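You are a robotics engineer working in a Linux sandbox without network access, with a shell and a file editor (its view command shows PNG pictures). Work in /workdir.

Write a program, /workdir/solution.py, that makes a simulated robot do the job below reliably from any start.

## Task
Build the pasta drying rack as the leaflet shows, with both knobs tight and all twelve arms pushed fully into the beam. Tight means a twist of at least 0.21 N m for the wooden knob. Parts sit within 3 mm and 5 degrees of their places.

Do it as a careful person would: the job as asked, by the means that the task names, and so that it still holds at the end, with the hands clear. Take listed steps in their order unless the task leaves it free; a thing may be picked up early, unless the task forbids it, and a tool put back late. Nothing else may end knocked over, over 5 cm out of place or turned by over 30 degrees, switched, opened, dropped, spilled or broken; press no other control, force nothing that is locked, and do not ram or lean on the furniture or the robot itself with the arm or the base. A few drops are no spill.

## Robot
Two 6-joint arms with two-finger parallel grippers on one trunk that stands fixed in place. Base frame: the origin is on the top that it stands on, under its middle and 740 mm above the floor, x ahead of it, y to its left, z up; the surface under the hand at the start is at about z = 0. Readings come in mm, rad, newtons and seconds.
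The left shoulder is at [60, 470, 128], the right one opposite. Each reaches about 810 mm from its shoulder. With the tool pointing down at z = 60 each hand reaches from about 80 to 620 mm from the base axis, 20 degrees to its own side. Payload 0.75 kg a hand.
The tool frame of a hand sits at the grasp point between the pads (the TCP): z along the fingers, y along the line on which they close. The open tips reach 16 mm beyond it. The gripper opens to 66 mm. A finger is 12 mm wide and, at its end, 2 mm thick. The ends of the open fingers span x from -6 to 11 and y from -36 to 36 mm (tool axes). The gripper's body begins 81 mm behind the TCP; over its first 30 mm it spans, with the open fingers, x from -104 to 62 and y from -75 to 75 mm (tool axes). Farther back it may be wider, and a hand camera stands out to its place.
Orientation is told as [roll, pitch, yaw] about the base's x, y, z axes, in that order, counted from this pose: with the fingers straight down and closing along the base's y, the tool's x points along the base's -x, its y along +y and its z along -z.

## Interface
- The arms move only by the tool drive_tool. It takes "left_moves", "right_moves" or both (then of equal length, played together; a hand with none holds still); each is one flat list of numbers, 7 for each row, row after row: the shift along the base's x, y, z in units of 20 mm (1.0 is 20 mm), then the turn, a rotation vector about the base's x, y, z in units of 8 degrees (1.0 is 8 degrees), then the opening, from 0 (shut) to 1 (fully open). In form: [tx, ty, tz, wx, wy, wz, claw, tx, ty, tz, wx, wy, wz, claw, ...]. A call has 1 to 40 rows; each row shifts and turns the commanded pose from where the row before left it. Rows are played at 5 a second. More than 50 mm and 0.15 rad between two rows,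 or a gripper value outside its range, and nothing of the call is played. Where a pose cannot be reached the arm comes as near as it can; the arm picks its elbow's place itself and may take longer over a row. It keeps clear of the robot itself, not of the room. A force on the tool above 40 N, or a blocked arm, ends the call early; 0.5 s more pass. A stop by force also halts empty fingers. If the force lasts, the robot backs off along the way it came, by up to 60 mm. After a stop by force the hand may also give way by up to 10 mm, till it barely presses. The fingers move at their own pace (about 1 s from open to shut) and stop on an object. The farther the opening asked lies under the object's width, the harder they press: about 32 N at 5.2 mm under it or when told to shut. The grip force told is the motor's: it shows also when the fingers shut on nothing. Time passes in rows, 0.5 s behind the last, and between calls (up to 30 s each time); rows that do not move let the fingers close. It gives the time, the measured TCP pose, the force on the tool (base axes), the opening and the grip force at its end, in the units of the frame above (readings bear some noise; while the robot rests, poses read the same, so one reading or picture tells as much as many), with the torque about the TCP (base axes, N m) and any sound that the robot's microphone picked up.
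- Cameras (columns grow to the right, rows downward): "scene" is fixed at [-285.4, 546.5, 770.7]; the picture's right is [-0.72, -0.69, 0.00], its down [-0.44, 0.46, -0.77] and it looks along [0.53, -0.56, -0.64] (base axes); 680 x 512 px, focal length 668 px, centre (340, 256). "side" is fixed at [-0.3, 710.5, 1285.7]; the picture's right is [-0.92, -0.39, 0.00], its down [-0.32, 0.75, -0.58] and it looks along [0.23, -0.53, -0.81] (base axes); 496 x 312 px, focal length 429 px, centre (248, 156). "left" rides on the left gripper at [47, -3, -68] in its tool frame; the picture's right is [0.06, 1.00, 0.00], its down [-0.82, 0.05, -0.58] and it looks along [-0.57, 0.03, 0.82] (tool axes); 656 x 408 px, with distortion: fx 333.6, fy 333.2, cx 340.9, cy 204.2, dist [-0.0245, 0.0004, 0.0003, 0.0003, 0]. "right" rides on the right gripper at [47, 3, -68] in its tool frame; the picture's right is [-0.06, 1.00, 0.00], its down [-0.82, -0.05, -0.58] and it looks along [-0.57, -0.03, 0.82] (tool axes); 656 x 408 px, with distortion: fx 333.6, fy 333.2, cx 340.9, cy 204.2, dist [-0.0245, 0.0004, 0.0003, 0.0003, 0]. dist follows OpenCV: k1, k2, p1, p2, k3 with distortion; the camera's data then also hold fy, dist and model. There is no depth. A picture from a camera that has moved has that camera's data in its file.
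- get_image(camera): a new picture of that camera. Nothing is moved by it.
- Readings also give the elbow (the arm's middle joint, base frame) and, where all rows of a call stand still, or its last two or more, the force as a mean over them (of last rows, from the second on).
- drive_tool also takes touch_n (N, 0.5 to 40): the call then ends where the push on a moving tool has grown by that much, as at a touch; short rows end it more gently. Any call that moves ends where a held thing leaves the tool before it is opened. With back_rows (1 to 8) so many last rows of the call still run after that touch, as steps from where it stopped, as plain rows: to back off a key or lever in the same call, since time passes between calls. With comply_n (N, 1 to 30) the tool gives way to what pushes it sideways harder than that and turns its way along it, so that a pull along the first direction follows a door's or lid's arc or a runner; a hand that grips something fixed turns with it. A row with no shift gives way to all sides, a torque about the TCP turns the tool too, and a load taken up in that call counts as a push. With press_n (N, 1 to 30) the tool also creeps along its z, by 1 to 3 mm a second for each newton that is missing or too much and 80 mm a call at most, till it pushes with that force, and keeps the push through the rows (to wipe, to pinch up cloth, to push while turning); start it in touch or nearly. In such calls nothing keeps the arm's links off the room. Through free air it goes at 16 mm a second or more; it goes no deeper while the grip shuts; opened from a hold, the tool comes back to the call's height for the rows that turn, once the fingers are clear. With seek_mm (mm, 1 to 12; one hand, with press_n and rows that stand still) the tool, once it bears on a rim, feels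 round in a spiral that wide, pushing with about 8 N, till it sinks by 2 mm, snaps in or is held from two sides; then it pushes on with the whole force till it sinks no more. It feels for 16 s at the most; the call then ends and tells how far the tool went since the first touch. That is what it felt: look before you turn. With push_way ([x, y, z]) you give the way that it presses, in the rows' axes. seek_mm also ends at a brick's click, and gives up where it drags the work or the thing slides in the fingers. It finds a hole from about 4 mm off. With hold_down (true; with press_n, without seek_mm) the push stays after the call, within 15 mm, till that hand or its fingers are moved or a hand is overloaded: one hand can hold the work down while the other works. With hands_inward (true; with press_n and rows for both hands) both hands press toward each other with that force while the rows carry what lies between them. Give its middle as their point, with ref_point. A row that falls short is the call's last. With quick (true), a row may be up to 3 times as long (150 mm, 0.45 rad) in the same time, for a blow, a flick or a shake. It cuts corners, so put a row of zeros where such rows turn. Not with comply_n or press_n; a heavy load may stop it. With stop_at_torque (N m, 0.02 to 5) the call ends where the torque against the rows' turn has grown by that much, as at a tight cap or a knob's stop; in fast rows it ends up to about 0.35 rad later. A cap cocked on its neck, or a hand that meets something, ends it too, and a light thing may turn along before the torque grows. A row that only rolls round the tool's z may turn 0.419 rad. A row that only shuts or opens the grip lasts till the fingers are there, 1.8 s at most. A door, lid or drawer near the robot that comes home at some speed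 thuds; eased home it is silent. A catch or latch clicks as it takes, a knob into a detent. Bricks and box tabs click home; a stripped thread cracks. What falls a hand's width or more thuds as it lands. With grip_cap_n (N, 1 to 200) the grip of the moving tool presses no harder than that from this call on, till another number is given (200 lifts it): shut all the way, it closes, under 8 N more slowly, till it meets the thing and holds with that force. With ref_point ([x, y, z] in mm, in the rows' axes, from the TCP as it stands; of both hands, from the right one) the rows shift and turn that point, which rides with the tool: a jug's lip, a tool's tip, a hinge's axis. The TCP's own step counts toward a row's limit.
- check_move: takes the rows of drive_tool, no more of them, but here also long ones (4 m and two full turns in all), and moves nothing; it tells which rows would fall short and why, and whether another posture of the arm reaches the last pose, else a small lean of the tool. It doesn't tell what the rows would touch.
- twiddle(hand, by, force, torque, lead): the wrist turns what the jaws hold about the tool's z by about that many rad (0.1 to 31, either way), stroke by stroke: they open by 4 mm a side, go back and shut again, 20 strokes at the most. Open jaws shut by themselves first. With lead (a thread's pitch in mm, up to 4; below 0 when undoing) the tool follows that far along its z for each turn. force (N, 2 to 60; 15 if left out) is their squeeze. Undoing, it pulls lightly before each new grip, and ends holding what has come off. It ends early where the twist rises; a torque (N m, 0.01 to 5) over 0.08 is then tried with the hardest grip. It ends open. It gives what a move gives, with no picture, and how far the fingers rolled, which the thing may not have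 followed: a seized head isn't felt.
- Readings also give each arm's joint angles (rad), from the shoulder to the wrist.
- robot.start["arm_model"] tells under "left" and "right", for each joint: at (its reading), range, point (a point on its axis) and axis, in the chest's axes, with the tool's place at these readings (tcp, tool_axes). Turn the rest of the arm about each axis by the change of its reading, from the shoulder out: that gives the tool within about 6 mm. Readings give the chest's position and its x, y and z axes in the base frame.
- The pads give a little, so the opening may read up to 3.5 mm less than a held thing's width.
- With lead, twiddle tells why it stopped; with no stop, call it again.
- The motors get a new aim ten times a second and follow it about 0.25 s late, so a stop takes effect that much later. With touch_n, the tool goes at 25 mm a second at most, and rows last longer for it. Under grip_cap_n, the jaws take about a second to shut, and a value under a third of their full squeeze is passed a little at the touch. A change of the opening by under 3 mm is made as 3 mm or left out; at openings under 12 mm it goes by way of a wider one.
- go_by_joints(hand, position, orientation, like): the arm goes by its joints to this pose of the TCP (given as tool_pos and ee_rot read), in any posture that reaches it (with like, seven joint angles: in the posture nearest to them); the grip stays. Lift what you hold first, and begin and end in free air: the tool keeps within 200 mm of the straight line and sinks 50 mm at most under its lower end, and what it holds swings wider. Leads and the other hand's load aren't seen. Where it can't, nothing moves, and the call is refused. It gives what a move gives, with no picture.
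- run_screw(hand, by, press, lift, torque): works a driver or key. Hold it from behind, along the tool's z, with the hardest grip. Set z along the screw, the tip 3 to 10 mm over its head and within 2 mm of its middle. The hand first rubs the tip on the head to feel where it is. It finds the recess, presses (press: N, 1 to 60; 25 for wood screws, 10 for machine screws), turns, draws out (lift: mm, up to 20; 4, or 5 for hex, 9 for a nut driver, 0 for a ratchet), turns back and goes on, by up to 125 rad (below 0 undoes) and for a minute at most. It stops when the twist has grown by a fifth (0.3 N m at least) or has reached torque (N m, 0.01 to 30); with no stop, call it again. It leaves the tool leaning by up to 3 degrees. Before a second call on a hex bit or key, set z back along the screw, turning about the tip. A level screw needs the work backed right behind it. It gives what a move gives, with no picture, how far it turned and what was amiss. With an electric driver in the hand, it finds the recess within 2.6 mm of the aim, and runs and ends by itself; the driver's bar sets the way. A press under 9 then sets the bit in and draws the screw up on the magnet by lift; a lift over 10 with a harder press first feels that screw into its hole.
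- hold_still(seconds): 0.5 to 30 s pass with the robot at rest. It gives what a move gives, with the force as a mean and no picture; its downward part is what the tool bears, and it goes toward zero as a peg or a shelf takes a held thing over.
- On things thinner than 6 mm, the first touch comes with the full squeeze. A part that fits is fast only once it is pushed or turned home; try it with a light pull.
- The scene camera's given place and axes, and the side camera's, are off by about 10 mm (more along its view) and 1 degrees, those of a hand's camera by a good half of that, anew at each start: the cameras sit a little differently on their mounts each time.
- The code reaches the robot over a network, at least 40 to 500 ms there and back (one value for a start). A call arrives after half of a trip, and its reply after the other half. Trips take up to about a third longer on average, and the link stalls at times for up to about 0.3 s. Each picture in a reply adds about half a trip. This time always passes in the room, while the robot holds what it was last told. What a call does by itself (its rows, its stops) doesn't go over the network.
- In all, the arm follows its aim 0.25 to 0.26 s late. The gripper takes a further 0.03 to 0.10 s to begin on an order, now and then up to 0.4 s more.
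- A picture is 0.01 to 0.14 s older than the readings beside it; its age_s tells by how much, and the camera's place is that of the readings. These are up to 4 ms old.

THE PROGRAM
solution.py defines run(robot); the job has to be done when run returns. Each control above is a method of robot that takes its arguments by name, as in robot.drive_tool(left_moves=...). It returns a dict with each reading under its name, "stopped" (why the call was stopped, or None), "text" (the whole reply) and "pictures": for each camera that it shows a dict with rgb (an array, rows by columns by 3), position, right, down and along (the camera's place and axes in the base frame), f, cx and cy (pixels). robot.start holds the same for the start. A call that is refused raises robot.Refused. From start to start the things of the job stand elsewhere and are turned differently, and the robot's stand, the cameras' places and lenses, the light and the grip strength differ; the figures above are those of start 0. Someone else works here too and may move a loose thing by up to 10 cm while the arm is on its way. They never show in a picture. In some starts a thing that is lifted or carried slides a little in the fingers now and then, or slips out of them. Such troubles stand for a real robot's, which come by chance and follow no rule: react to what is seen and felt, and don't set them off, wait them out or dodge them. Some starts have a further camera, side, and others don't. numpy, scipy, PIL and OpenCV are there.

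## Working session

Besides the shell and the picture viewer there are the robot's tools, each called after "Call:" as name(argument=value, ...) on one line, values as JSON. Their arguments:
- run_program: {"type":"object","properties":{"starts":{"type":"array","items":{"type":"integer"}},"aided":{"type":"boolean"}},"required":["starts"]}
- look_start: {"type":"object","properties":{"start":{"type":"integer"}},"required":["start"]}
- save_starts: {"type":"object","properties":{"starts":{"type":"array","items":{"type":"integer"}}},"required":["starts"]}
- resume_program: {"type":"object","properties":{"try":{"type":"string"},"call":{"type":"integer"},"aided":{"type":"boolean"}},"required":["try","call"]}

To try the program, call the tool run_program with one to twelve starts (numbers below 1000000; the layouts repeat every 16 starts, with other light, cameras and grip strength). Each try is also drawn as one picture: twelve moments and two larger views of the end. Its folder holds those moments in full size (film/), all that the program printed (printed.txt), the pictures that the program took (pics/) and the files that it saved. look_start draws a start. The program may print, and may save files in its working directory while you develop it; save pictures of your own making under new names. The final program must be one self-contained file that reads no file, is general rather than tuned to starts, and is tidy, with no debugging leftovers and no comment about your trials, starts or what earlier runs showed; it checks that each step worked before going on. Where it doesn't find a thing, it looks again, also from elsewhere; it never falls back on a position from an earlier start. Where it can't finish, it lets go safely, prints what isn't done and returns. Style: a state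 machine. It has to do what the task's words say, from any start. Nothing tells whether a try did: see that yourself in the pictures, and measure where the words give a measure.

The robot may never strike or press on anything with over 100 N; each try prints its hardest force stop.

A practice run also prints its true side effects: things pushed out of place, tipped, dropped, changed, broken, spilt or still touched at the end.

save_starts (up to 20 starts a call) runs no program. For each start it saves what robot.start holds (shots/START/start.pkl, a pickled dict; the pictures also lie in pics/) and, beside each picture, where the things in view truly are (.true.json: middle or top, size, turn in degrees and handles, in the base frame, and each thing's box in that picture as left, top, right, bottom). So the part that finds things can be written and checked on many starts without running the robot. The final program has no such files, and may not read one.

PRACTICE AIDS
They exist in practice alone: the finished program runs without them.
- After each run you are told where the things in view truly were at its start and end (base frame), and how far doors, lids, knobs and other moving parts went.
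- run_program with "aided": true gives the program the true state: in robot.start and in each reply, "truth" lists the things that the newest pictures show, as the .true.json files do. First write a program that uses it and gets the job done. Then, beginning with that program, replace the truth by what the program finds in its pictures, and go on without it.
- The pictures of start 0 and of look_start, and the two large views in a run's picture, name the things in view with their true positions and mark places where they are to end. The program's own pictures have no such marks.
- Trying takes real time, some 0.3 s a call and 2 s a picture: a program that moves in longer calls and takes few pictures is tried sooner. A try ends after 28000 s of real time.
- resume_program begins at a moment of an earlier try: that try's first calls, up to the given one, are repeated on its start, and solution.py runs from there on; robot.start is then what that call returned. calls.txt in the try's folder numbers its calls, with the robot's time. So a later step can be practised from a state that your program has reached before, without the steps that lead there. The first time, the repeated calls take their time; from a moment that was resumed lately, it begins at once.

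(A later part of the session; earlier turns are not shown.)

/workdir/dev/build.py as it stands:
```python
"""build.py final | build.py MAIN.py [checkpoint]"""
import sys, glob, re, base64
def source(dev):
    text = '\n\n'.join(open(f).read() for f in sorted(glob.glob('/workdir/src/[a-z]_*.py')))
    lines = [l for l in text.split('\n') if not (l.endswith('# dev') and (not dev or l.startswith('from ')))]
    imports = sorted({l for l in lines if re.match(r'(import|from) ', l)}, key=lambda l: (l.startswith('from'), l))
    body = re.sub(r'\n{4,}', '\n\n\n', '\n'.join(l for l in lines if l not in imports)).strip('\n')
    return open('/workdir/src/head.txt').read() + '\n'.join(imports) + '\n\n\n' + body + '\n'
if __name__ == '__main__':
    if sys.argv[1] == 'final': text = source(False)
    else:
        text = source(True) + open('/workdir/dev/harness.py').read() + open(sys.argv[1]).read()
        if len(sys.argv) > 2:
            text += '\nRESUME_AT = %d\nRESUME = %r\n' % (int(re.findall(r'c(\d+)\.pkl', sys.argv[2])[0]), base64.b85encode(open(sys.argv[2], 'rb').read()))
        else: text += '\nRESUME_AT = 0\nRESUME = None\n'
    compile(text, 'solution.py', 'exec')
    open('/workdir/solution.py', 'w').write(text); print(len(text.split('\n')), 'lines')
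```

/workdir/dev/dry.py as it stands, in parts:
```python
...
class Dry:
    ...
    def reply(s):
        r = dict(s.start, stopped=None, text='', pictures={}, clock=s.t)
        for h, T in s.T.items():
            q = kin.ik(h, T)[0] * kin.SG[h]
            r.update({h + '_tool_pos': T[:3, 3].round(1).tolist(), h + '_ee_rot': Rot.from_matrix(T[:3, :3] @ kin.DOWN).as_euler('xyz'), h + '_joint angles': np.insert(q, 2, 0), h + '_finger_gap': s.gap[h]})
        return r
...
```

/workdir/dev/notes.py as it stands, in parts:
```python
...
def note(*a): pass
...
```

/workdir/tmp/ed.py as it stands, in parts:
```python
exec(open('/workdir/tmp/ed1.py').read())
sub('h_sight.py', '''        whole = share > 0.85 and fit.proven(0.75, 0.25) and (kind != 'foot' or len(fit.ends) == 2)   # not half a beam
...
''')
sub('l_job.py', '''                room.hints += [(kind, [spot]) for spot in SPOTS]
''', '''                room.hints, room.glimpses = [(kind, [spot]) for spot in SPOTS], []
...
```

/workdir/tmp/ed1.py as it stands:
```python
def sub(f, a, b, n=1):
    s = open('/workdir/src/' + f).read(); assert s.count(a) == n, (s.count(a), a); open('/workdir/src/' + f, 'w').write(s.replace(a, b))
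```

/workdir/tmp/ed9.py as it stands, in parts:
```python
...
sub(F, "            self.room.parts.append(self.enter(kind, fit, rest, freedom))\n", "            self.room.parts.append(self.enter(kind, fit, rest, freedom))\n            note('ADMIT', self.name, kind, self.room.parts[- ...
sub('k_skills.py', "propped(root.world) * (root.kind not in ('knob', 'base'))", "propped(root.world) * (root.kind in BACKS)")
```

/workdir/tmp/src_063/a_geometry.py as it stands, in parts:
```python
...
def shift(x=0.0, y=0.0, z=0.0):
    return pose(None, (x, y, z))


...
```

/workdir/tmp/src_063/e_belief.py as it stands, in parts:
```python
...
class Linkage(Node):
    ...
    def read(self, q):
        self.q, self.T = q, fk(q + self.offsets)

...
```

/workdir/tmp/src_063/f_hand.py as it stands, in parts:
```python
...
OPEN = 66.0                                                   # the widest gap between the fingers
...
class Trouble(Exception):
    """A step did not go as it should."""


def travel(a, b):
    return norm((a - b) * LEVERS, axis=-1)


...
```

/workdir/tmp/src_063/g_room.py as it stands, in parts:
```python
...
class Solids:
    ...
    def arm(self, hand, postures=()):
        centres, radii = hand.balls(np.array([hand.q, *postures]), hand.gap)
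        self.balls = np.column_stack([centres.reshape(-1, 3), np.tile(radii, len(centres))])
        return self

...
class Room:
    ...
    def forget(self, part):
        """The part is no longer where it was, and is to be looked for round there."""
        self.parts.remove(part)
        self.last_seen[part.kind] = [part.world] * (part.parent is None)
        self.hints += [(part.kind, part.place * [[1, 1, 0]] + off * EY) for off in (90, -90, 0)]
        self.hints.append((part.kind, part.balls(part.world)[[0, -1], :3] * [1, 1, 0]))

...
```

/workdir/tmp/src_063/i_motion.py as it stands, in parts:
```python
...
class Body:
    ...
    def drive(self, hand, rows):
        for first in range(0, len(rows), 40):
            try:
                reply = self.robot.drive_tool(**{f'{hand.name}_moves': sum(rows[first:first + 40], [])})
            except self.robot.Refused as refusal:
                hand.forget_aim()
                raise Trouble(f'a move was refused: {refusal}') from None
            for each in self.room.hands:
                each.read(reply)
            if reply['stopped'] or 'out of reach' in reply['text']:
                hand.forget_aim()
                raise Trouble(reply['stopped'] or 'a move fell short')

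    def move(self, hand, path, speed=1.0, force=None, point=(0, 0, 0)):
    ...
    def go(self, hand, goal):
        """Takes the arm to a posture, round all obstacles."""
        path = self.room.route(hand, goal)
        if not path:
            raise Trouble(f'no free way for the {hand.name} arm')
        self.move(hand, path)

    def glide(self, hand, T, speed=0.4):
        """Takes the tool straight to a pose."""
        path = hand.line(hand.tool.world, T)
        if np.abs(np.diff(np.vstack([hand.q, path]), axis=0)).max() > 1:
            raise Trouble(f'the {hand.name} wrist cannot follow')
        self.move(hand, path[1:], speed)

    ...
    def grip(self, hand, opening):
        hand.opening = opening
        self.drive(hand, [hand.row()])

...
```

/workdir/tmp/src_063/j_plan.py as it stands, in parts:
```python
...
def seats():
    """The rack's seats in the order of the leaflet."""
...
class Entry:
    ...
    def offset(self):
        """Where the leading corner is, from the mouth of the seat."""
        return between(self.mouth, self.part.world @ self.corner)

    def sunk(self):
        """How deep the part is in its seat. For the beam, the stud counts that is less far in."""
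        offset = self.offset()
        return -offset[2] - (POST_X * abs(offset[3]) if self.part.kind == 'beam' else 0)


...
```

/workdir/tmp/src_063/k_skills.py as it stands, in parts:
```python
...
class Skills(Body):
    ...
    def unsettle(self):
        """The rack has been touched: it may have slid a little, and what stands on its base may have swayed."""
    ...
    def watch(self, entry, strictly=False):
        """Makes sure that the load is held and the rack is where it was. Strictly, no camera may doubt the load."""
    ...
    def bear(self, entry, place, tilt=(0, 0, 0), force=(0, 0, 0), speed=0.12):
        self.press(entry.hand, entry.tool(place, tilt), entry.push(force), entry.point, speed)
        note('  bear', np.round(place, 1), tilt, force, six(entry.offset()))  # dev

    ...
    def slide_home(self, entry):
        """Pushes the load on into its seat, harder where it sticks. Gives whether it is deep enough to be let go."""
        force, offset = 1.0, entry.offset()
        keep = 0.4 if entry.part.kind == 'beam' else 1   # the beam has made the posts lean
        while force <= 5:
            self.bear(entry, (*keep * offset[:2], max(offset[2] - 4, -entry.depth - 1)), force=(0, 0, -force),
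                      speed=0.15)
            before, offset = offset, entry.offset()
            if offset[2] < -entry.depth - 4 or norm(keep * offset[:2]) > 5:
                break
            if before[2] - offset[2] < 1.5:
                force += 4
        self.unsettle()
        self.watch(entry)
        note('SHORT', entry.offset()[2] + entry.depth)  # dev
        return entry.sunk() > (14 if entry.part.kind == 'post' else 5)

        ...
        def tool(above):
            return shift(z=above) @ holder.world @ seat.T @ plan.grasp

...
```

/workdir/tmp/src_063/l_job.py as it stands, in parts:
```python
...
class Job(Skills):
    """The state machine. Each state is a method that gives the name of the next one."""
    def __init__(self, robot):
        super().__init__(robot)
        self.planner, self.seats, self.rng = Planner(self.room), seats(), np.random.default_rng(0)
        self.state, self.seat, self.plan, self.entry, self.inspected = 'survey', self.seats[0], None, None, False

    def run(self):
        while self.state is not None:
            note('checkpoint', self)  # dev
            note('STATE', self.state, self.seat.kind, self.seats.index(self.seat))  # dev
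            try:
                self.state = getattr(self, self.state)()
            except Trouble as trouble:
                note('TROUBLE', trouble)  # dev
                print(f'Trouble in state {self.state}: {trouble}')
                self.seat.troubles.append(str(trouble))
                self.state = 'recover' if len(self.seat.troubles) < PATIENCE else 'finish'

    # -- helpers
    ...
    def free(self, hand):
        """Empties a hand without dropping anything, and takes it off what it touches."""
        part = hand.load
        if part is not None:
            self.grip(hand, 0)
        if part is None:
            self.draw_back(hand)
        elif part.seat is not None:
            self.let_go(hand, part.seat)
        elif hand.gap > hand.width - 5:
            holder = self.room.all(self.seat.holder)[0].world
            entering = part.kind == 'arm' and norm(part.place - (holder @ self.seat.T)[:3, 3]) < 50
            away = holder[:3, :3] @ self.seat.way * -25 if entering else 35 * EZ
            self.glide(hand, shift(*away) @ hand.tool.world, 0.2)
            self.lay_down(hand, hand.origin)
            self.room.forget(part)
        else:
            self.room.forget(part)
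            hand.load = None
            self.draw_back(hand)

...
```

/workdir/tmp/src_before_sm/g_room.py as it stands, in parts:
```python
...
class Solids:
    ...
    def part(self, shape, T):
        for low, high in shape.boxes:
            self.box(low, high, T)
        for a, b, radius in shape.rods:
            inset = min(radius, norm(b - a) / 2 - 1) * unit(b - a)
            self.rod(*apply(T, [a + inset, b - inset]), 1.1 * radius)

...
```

View /workdir/tmp/m124.png

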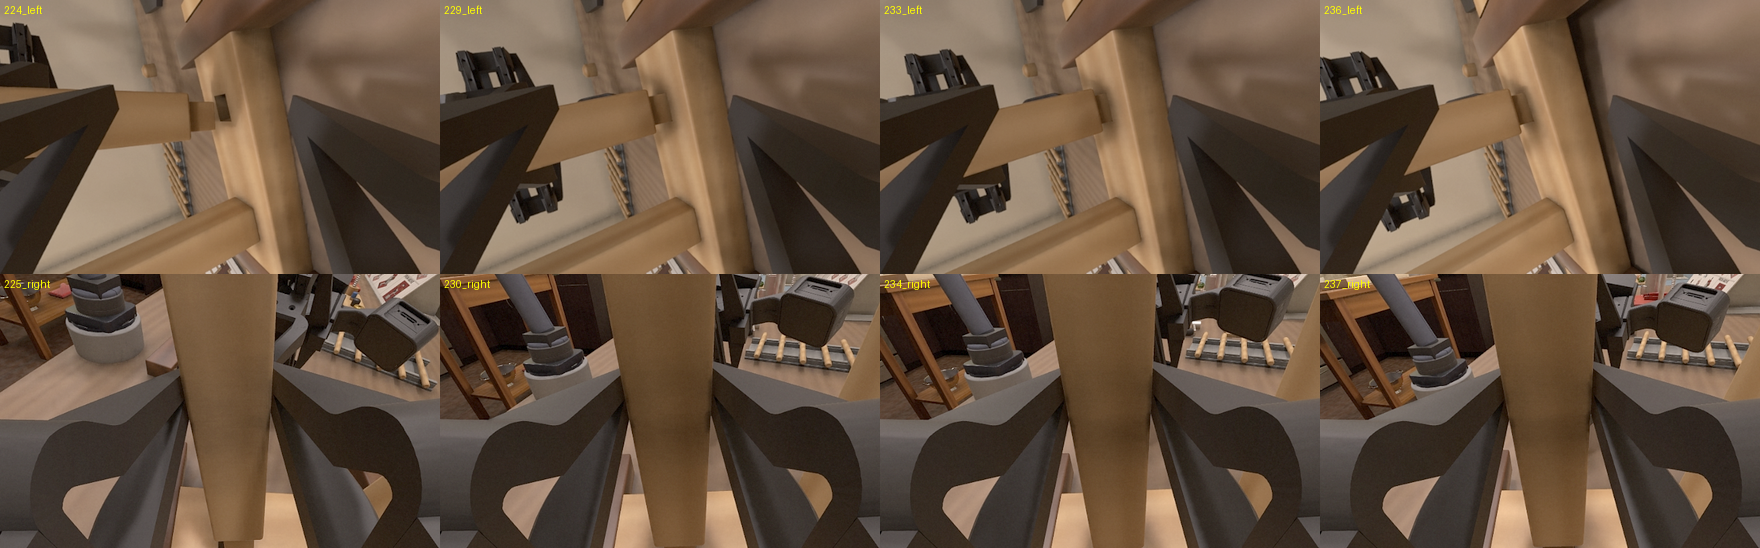

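```bash
cd /workdir; cat > dev/t80.py <<'E'
import glob,re,sys,numpy as np
rows={'post':[],'beam':[]}
for f in sorted(glob.glob('/workdir/runs/%s_start*/notes.txt'%sys.argv[1])):
    t=open(f).read()
    for m in re.finditer(r'^(\d+) ENTER (post|beam) (\[.*?\])\n((?:(?!ENTER|STATE).*\n)*?)\d+ SHORT (\S+)',t,re.M):
        if 'STATE' in m[4] or 'ENTER' in m[4]: continue
        rows[m[2]].append((float(m[5]),f.split('/')[3],m[1],m[3],re.findall(r'seen (\[.*?\])',m[4])[-1]))
for k,v in rows.items():
    print(k,len(v),np.percentile([r[0] for r in v],[5,50,90,97,100]).round(1))
    for r in sorted(v)[::-1][:7]: print('  %.1f'%r[0],*r[1:])
E
python3 dev/t80.py '0[45][0-9]'; cat > dev/e41.py <<'E'
def main(robot, job):
    job = job or Job(robot)
    while job.state and not job.seats[3].done:
        note('checkpoint', job); note('STATE', job.state, job.seat.kind, job.seats.index(job.seat))
        try: job.state = getattr(job, job.state)()
        except Trouble as t:
            note('TROUBLE', t); print(t); job.seat.troubles.append(str(t)); job.state = 'recover' if len(job.seat.troubles) < 4 else None
E
python3 dev/build.py dev/e41.py
```

```text
post 162 [-6.   0.8 17.3 17.6 18.8]
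  18.8 047_start49 236 [3.0 3.7 -4.5 | -0.0 0.3 -0.0] [3.4 3.5 -3.2 | 1.3 -0.5 -0.4]
  17.9 047_start49 346 [2.9 3.5 -4.1 | -0.1 -0.4 -0.4] [4.0 4.6 -4.1 | 1.9 -0.5 -0.7]
  17.6 047_start49 388 [5.4 2.8 -4.3 | -0.0 -1.4 -1.6] [4.1 1.5 -4.4 | -0.9 -1.8 -1.6]
  17.6 047_start49 297 [5.9 3.1 -4.5 | -0.1 -1.0 -1.4] [5.3 2.0 -4.4 | -0.7 -1.5 -1.8]
  17.6 047_start49 889 [2.7 1.9 -5.8 | 0.5 -0.6 -0.1] [3.9 1.1 -4.4 | 0.4 -0.4 -0.5]
  17.6 047_start49 253 [4.3 4.0 -4.4 | 0.1 -0.4 0.1] [4.9 4.0 -4.4 | 1.4 -0.9 -0.8]
  17.5 047_start49 314 [4.3 2.3 -4.4 | 0.3 -0.5 -0.1] [2.9 0.7 -4.5 | -0.7 -0.1 -1.0]
beam 42 [ 0.2  0.9 15.9 29.3 33.8]
  33.8 047_start55 391 [-0.3 1.0 -2.3 | 3.8 0.1 -2.4] [2.1 1.2 -6.2 | 8.9 0.7 -4.6]
  30.0 047_start59 260 [-4.3 -2.2 -6.0 | -0.7 -0.0 0.6] [-4.7 -2.4 -10.0 | -0.5 -0.1 0.7]
  26.9 047_start58 275 [-4.7 -2.4 -5.9 | -0.7 -0.2 0.5] [-4.5 -2.2 -13.1 | -0.3 -0.6 0.2]
  26.7 047_start50 346 [-3.7 -3.6 -8.0 | -0.5 0.0 0.1] [-4.0 -2.2 -13.3 | 0.1 0.1 0.0]
  17.5 047_start48 298 [-4.2 -2.1 -5.7 | -0.8 -0.4 0.1] [-4.7 -2.1 -22.5 | -0.3 -0.6 -0.4]
  1.8 052_start91 291 [-2.9 -1.1 -5.4 | -0.7 -0.0 -2.9] [-1.0 0.4 -38.2 | 0.7 1.0 -0.3]
  1.7 051_start68 271 [-4.3 -0.9 -5.4 | -0.7 -0.1 -2.1] [-0.8 1.9 -38.3 | 0.1 1.0 -0.3]
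2729 lines
```

Call:
run_program(starts=[124])

```text
start 124: the program ran to its end; ended at 332 s after 193 calls; force stops 0; side effects: none; picture: runs/064_start124/film.png
truly, at the start (base frame, mm): rack base middle [303.0, -198.0, 15.0], turned 107.0 degrees; cross foot middle [229.0, 72.0, 15.0], turned 23.0 degrees; rack post middle [341.0, -39.0, 15.0], turned -88.0 degrees; cross foot middle [272.0, -369.0, 15.0], turned 4.0 degrees; rack post middle [379.0, -308.0, 15.0], turned -90.0 degrees; rack beam middle [110.0, 93.0, 13.0], turned -2.0 degrees; drying arm middle [337.0, 229.0, 19.0], turned -100.0 degrees; drying arm middle [376.0, 221.0, 19.0], turned -100.0 degrees; drying arm middle [415.0, 214.0, 19.0], turned -100.0 degrees; drying arm middle [455.0, 207.0, 19.0], turned -100.0 degrees; drying arm middle [494.0, 200.0, 19.0], turned -100.0 degrees; drying arm middle [533.0, 193.0, 19.0], turned -100.0 degrees; drying arm middle [413.0, -527.0, 19.0], turned -98.0 degrees; drying arm middle [452.0, -533.0, 19.0], turned -98.0 degrees; drying arm middle [492.0, -538.0, 19.0], turned -98.0 degrees; drying arm middle [532.0, -544.0, 19.0], turned -98.0 degrees
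truly, at the end (base frame, mm): rack base middle [300.0, -198.0, 15.0], turned 107.0 degrees; cross foot middle [200.0, -228.0, 15.0], turned -73.0 degrees; rack post middle [256.0, -211.0, 139.0], turned 16.0 degrees; cross foot middle [401.0, -168.0, 15.0], turned -73.0 degrees; rack post middle [344.0, -185.0, 139.0], turned 17.0 degrees; rack beam middle [110.0, 93.0, 13.0], turned -2.0 degrees; drying arm middle [337.0, 229.0, 19.0], turned -100.0 degrees; drying arm middle [376.0, 221.0, 19.0], turned -100.0 degrees; drying arm middle [415.0, 214.0, 19.0], turned -100.0 degrees; drying arm middle [455.0, 207.0, 19.0], turned -100.0 degrees; drying arm middle [494.0, 200.0, 19.0], turned -100.0 degrees; drying arm middle [533.0, 193.0, 19.0], turned -100.0 degrees; drying arm middle [413.0, -527.0, 19.0], turned -98.0 degrees; drying arm middle [452.0, -533.0, 19.0], turned -98.0 degrees; drying arm middle [492.0, -538.0, 19.0], turned -98.0 degrees; drying arm middle [532.0, -544.0, 19.0], turned -98.0 degrees
calls 193 real 286 s, cpu 33 s
```

```bash
cd /workdir; python3 dev/build.py final; awk '/STATE insert post 3/{f=1} f' runs/064_start124/notes.txt | grep -E "STATE|ENTER|SHORT|seen|bear|CHECK|TROUBLE" | cut -c1-120 | head -40
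```

```text
2609 lines
167 STATE insert post 3
172   seen [2.8 -0.0 26.2 | -11.6 11.3 0.3]
175   seen [-3.2 -4.9 10.0 | -12.0 12.1 0.1]
177   bear [-4 -4 -4] (-12, 12, 0) [0. 0. 0.] [-4.3 -4.8 -2.6 | -12.1 11.9 -0.5]
178   bear [ 2.5  2.5 -4.5] (-12, 12, 0) [ 0.15  0.15 -0.3 ] [0.7 -0.5 -4.1 | -13.3 12.1 -0.2]
179   bear [ 3  3 -4] (0, 0, 0) [ 0.15  0.15 -0.3 ] [2.8 1.0 -4.6 | -0.9 0.1 0.0]
181   seen [-0.2 0.0 -5.3 | -1.4 2.0 0.1]
181 ENTER post [-0.2 0.0 -5.3 | -1.4 2.0 0.1]
182   bear [-0.2  0.  -9.3] (0, 0, 0) (0, 0, -1.0) [-1.4 -0.0 -11.2 | -0.4 0.5 0.1]
183   bear [ -1.4  -0.  -15.2] (0, 0, 0) (0, 0, -1.0) [-2.2 0.1 -16.2 | -0.5 0.4 0.2]
184   bear [ -2.2   0.1 -20.2] (0, 0, 0) (0, 0, -1.0) [-3.1 0.1 -21.4 | -0.6 0.4 0.2]
185   bear [ -3.1   0.1 -23. ] (0, 0, 0) (0, 0, -1.0) [-3.0 0.0 -21.5 | -0.7 0.1 0.3]
186   bear [ -3.   0. -23.] (0, 0, 0) (0, 0, -5.0) [-3.6 -0.5 -21.7 | -0.9 0.3 0.6]
188   seen [0.7 0.0 -21.5 | -0.7 -1.3 0.4]
188 SHORT 0.4980090491553959
188 STATE fasten post 3
191 STATE choose post 3
191 STATE check post 3
193 CHECK post True [0.6 -0.0 0.0 | -0.0 0.1 -0.3] short 0.6 +- 0.5 p1.00 e1.00
```

```bash
cd /workdir; python3 - <<'E'
exec(open('tmp/ed1.py').read())
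sub('f_hand.py', '''    """A step did not go as it should."""
''', '''    """A step did not go as it should."""


class Blocked(Trouble):
    """Something has stopped the arm."""
''')
sub('i_motion.py', '''                raise Trouble(reply['stopped'] or 'a move fell short')
''', '''                why = (reply['stopped'] or 'a move fell short').split(';')[0]
                raise (Blocked if 'force' in why or 'blocked' in why else Trouble)(why)
''')
sub('k_skills.py', '''        """Pushes the load on into its seat, harder where it sticks. Gives whether it is deep enough to be let go."""
''', '''        """Pushes the load on into its seat, harder where it sticks. Gives whether it is deep enough to be let go.

        Drawing a stuck part out from deeper than that would lift the rack, while letting go relieves it."""
''')
sub('k_skills.py', "(14 if entry.part.kind == 'post' else 5)", "(7.5 if entry.part.kind == 'post' else 5)")
sub('l_job.py', '''        self.state, self.seat, self.plan, self.entry, self.inspected = 'survey', self.seats[0], None, None, False
''', '''        self.state, self.seat, self.plan, self.entry, self.inspected = 'survey', self.seats[0], None, None, False
        self.stalls = 0   # how often in a row a hand was blocked while it tried to get clear
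''')
sub('l_job.py', '''                self.seat.troubles.append(str(trouble))
''', '''                self.seat.troubles.append(str(trouble))
                self.stalls = self.stalls + 1 if self.state == 'recover' and isinstance(trouble, Blocked) else 0
''')
sub('l_job.py', '''        elif hand.gap > hand.width - 5:
''', '''        elif self.stalls > 1:   # the part is caught in something, which bears it
            self.grip(hand, min(hand.gap + 14, OPEN))
            self.room.forget(part)
            hand.load = None
            self.glide(hand, hand.tool.world @ shift(z=-45), 0.25)
        elif hand.gap > hand.width - 5:
''')
E
cat > dev/e42.py <<'E'
def main(robot, job):
    job.stalls = 0
    def stuck(entry):
        o = entry.offset()
        job.bear(entry, (*o[:2], -DEPTH), tilt=TILT, force=(0, 0, -1), speed=0.15)
        job.unsettle(); job.watch(entry); note('SHORT', entry.offset()[2] + entry.depth); print('sunk', entry.sunk())
        return True
    job.slide_home = stuck
    while job.state and not job.seats[3].done:
        note('STATE', job.state, job.seat.kind, job.seats.index(job.seat))
        try: job.state = getattr(job, job.state)()
        except Trouble as t:
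            note('TROUBLE', t); print(t); job.seat.troubles.append(str(t)); job.state = 'recover' if len(job.seat.troubles) < 3 else None
    print('mends', job.seats[3].mends)
DEPTH, TILT = 6.5, (3, -2, 0)
E
python3 dev/build.py dev/e42.py runs/064_start124/c0167.pkl; grep -h -o "stopped in row [0-9]* ([a-z]* hand): [a-z ]*" runs/*/notes.txt | sed 's/row [0-9]* ([a-z]* hand)//' | sort | uniq -c
```

```text
2751 lines
      4 stopped in : the arm was blocked 
     50 stopped in : the force on the tool passed its limit at 
     52 stopped in : the held thing left the tool
      1 stopped in : the torque grew by the amount asked
```

Call:
resume_program(try="064_start124", call=167)

```text
start 124: the program ran to its end; ended at 328 s after 22 calls; force stops 0; side effects: none; picture: runs/065_start124/film.png
truly, at the start (base frame, mm): rack base middle [303.0, -198.0, 15.0], turned 107.0 degrees; cross foot middle [229.0, 72.0, 15.0], turned 23.0 degrees; rack post middle [341.0, -39.0, 15.0], turned -88.0 degrees; cross foot middle [272.0, -369.0, 15.0], turned 4.0 degrees; rack post middle [379.0, -308.0, 15.0], turned -90.0 degrees; rack beam middle [110.0, 93.0, 13.0], turned -2.0 degrees; drying arm middle [337.0, 229.0, 19.0], turned -100.0 degrees; drying arm middle [376.0, 221.0, 19.0], turned -100.0 degrees; drying arm middle [415.0, 214.0, 19.0], turned -100.0 degrees; drying arm middle [455.0, 207.0, 19.0], turned -100.0 degrees; drying arm middle [494.0, 200.0, 19.0], turned -100.0 degrees; drying arm middle [533.0, 193.0, 19.0], turned -100.0 degrees; drying arm middle [413.0, -527.0, 19.0], turned -98.0 degrees; drying arm middle [452.0, -533.0, 19.0], turned -98.0 degrees; drying arm middle [492.0, -538.0, 19.0], turned -98.0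 degrees; drying arm middle [532.0, -544.0, 19.0], turned -98.0 degrees
truly, at the end (base frame, mm): rack base middle [301.0, -198.0, 15.0], turned 107.0 degrees; cross foot middle [200.0, -228.0, 15.0], turned -73.0 degrees; rack post middle [256.0, -211.0, 139.0], turned 17.0 degrees; cross foot middle [401.0, -167.0, 15.0], turned -73.0 degrees; rack post middle [345.0, -185.0, 139.0], turned 17.0 degrees; rack beam middle [110.0, 93.0, 13.0], turned -2.0 degrees; drying arm middle [337.0, 229.0, 19.0], turned -100.0 degrees; drying arm middle [376.0, 221.0, 19.0], turned -100.0 degrees; drying arm middle [415.0, 214.0, 19.0], turned -100.0 degrees; drying arm middle [455.0, 207.0, 19.0], turned -100.0 degrees; drying arm middle [494.0, 200.0, 19.0], turned -100.0 degrees; drying arm middle [533.0, 193.0, 19.0], turned -100.0 degrees; drying arm middle [413.0, -527.0, 19.0], turned -98.0 degrees; drying arm middle [452.0, -533.0, 19.0], turned -98.0 degrees; drying arm middle [492.0, -538.0, 19.0], turned -98.0 degrees; drying arm middle [532.0, -544.0, 19.0], turned -98.0 degrees
sunk 8.33528247209485
mends 0
calls 189 real 56 s, cpu 5 s
```

```bash
cd /workdir; python3 dev/build.py final; grep -E "STATE|ENTER|SHORT|seen|CHECK|TROUBLE" runs/065_start124/notes.txt | cut -c1-120 | tail -n +4 | head -20
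```

```text
2623 lines
181   seen [-0.8 -0.3 -5.3 | -1.6 2.5 0.0]
181 ENTER post [-0.8 -0.3 -5.3 | -1.6 2.5 0.0]
184   seen [-0.5 0.3 -8.3 | 2.6 -1.7 0.2]
184 SHORT 13.66471752790515
184 STATE fasten post 3
187 STATE choose post 3
187 STATE check post 3
189 CHECK post True [0.6 -0.0 0.1 | 0.2 -0.0 -0.2] short 0.6 +- 0.5 p1.00 e1.00
```

```bash
cd /workdir && python3 dev/build.py final && wc -l solution.py && python3 -c "import ast;ast.parse(open('solution.py').read())" && md5sum solution.py && ls runs | tail -5
```

```text
2623 lines
2622 solution.py
f85f614158c95247955ce1044ea2cbda  solution.py
063_start125
063_start126
063_start127
064_start124
065_start124
```

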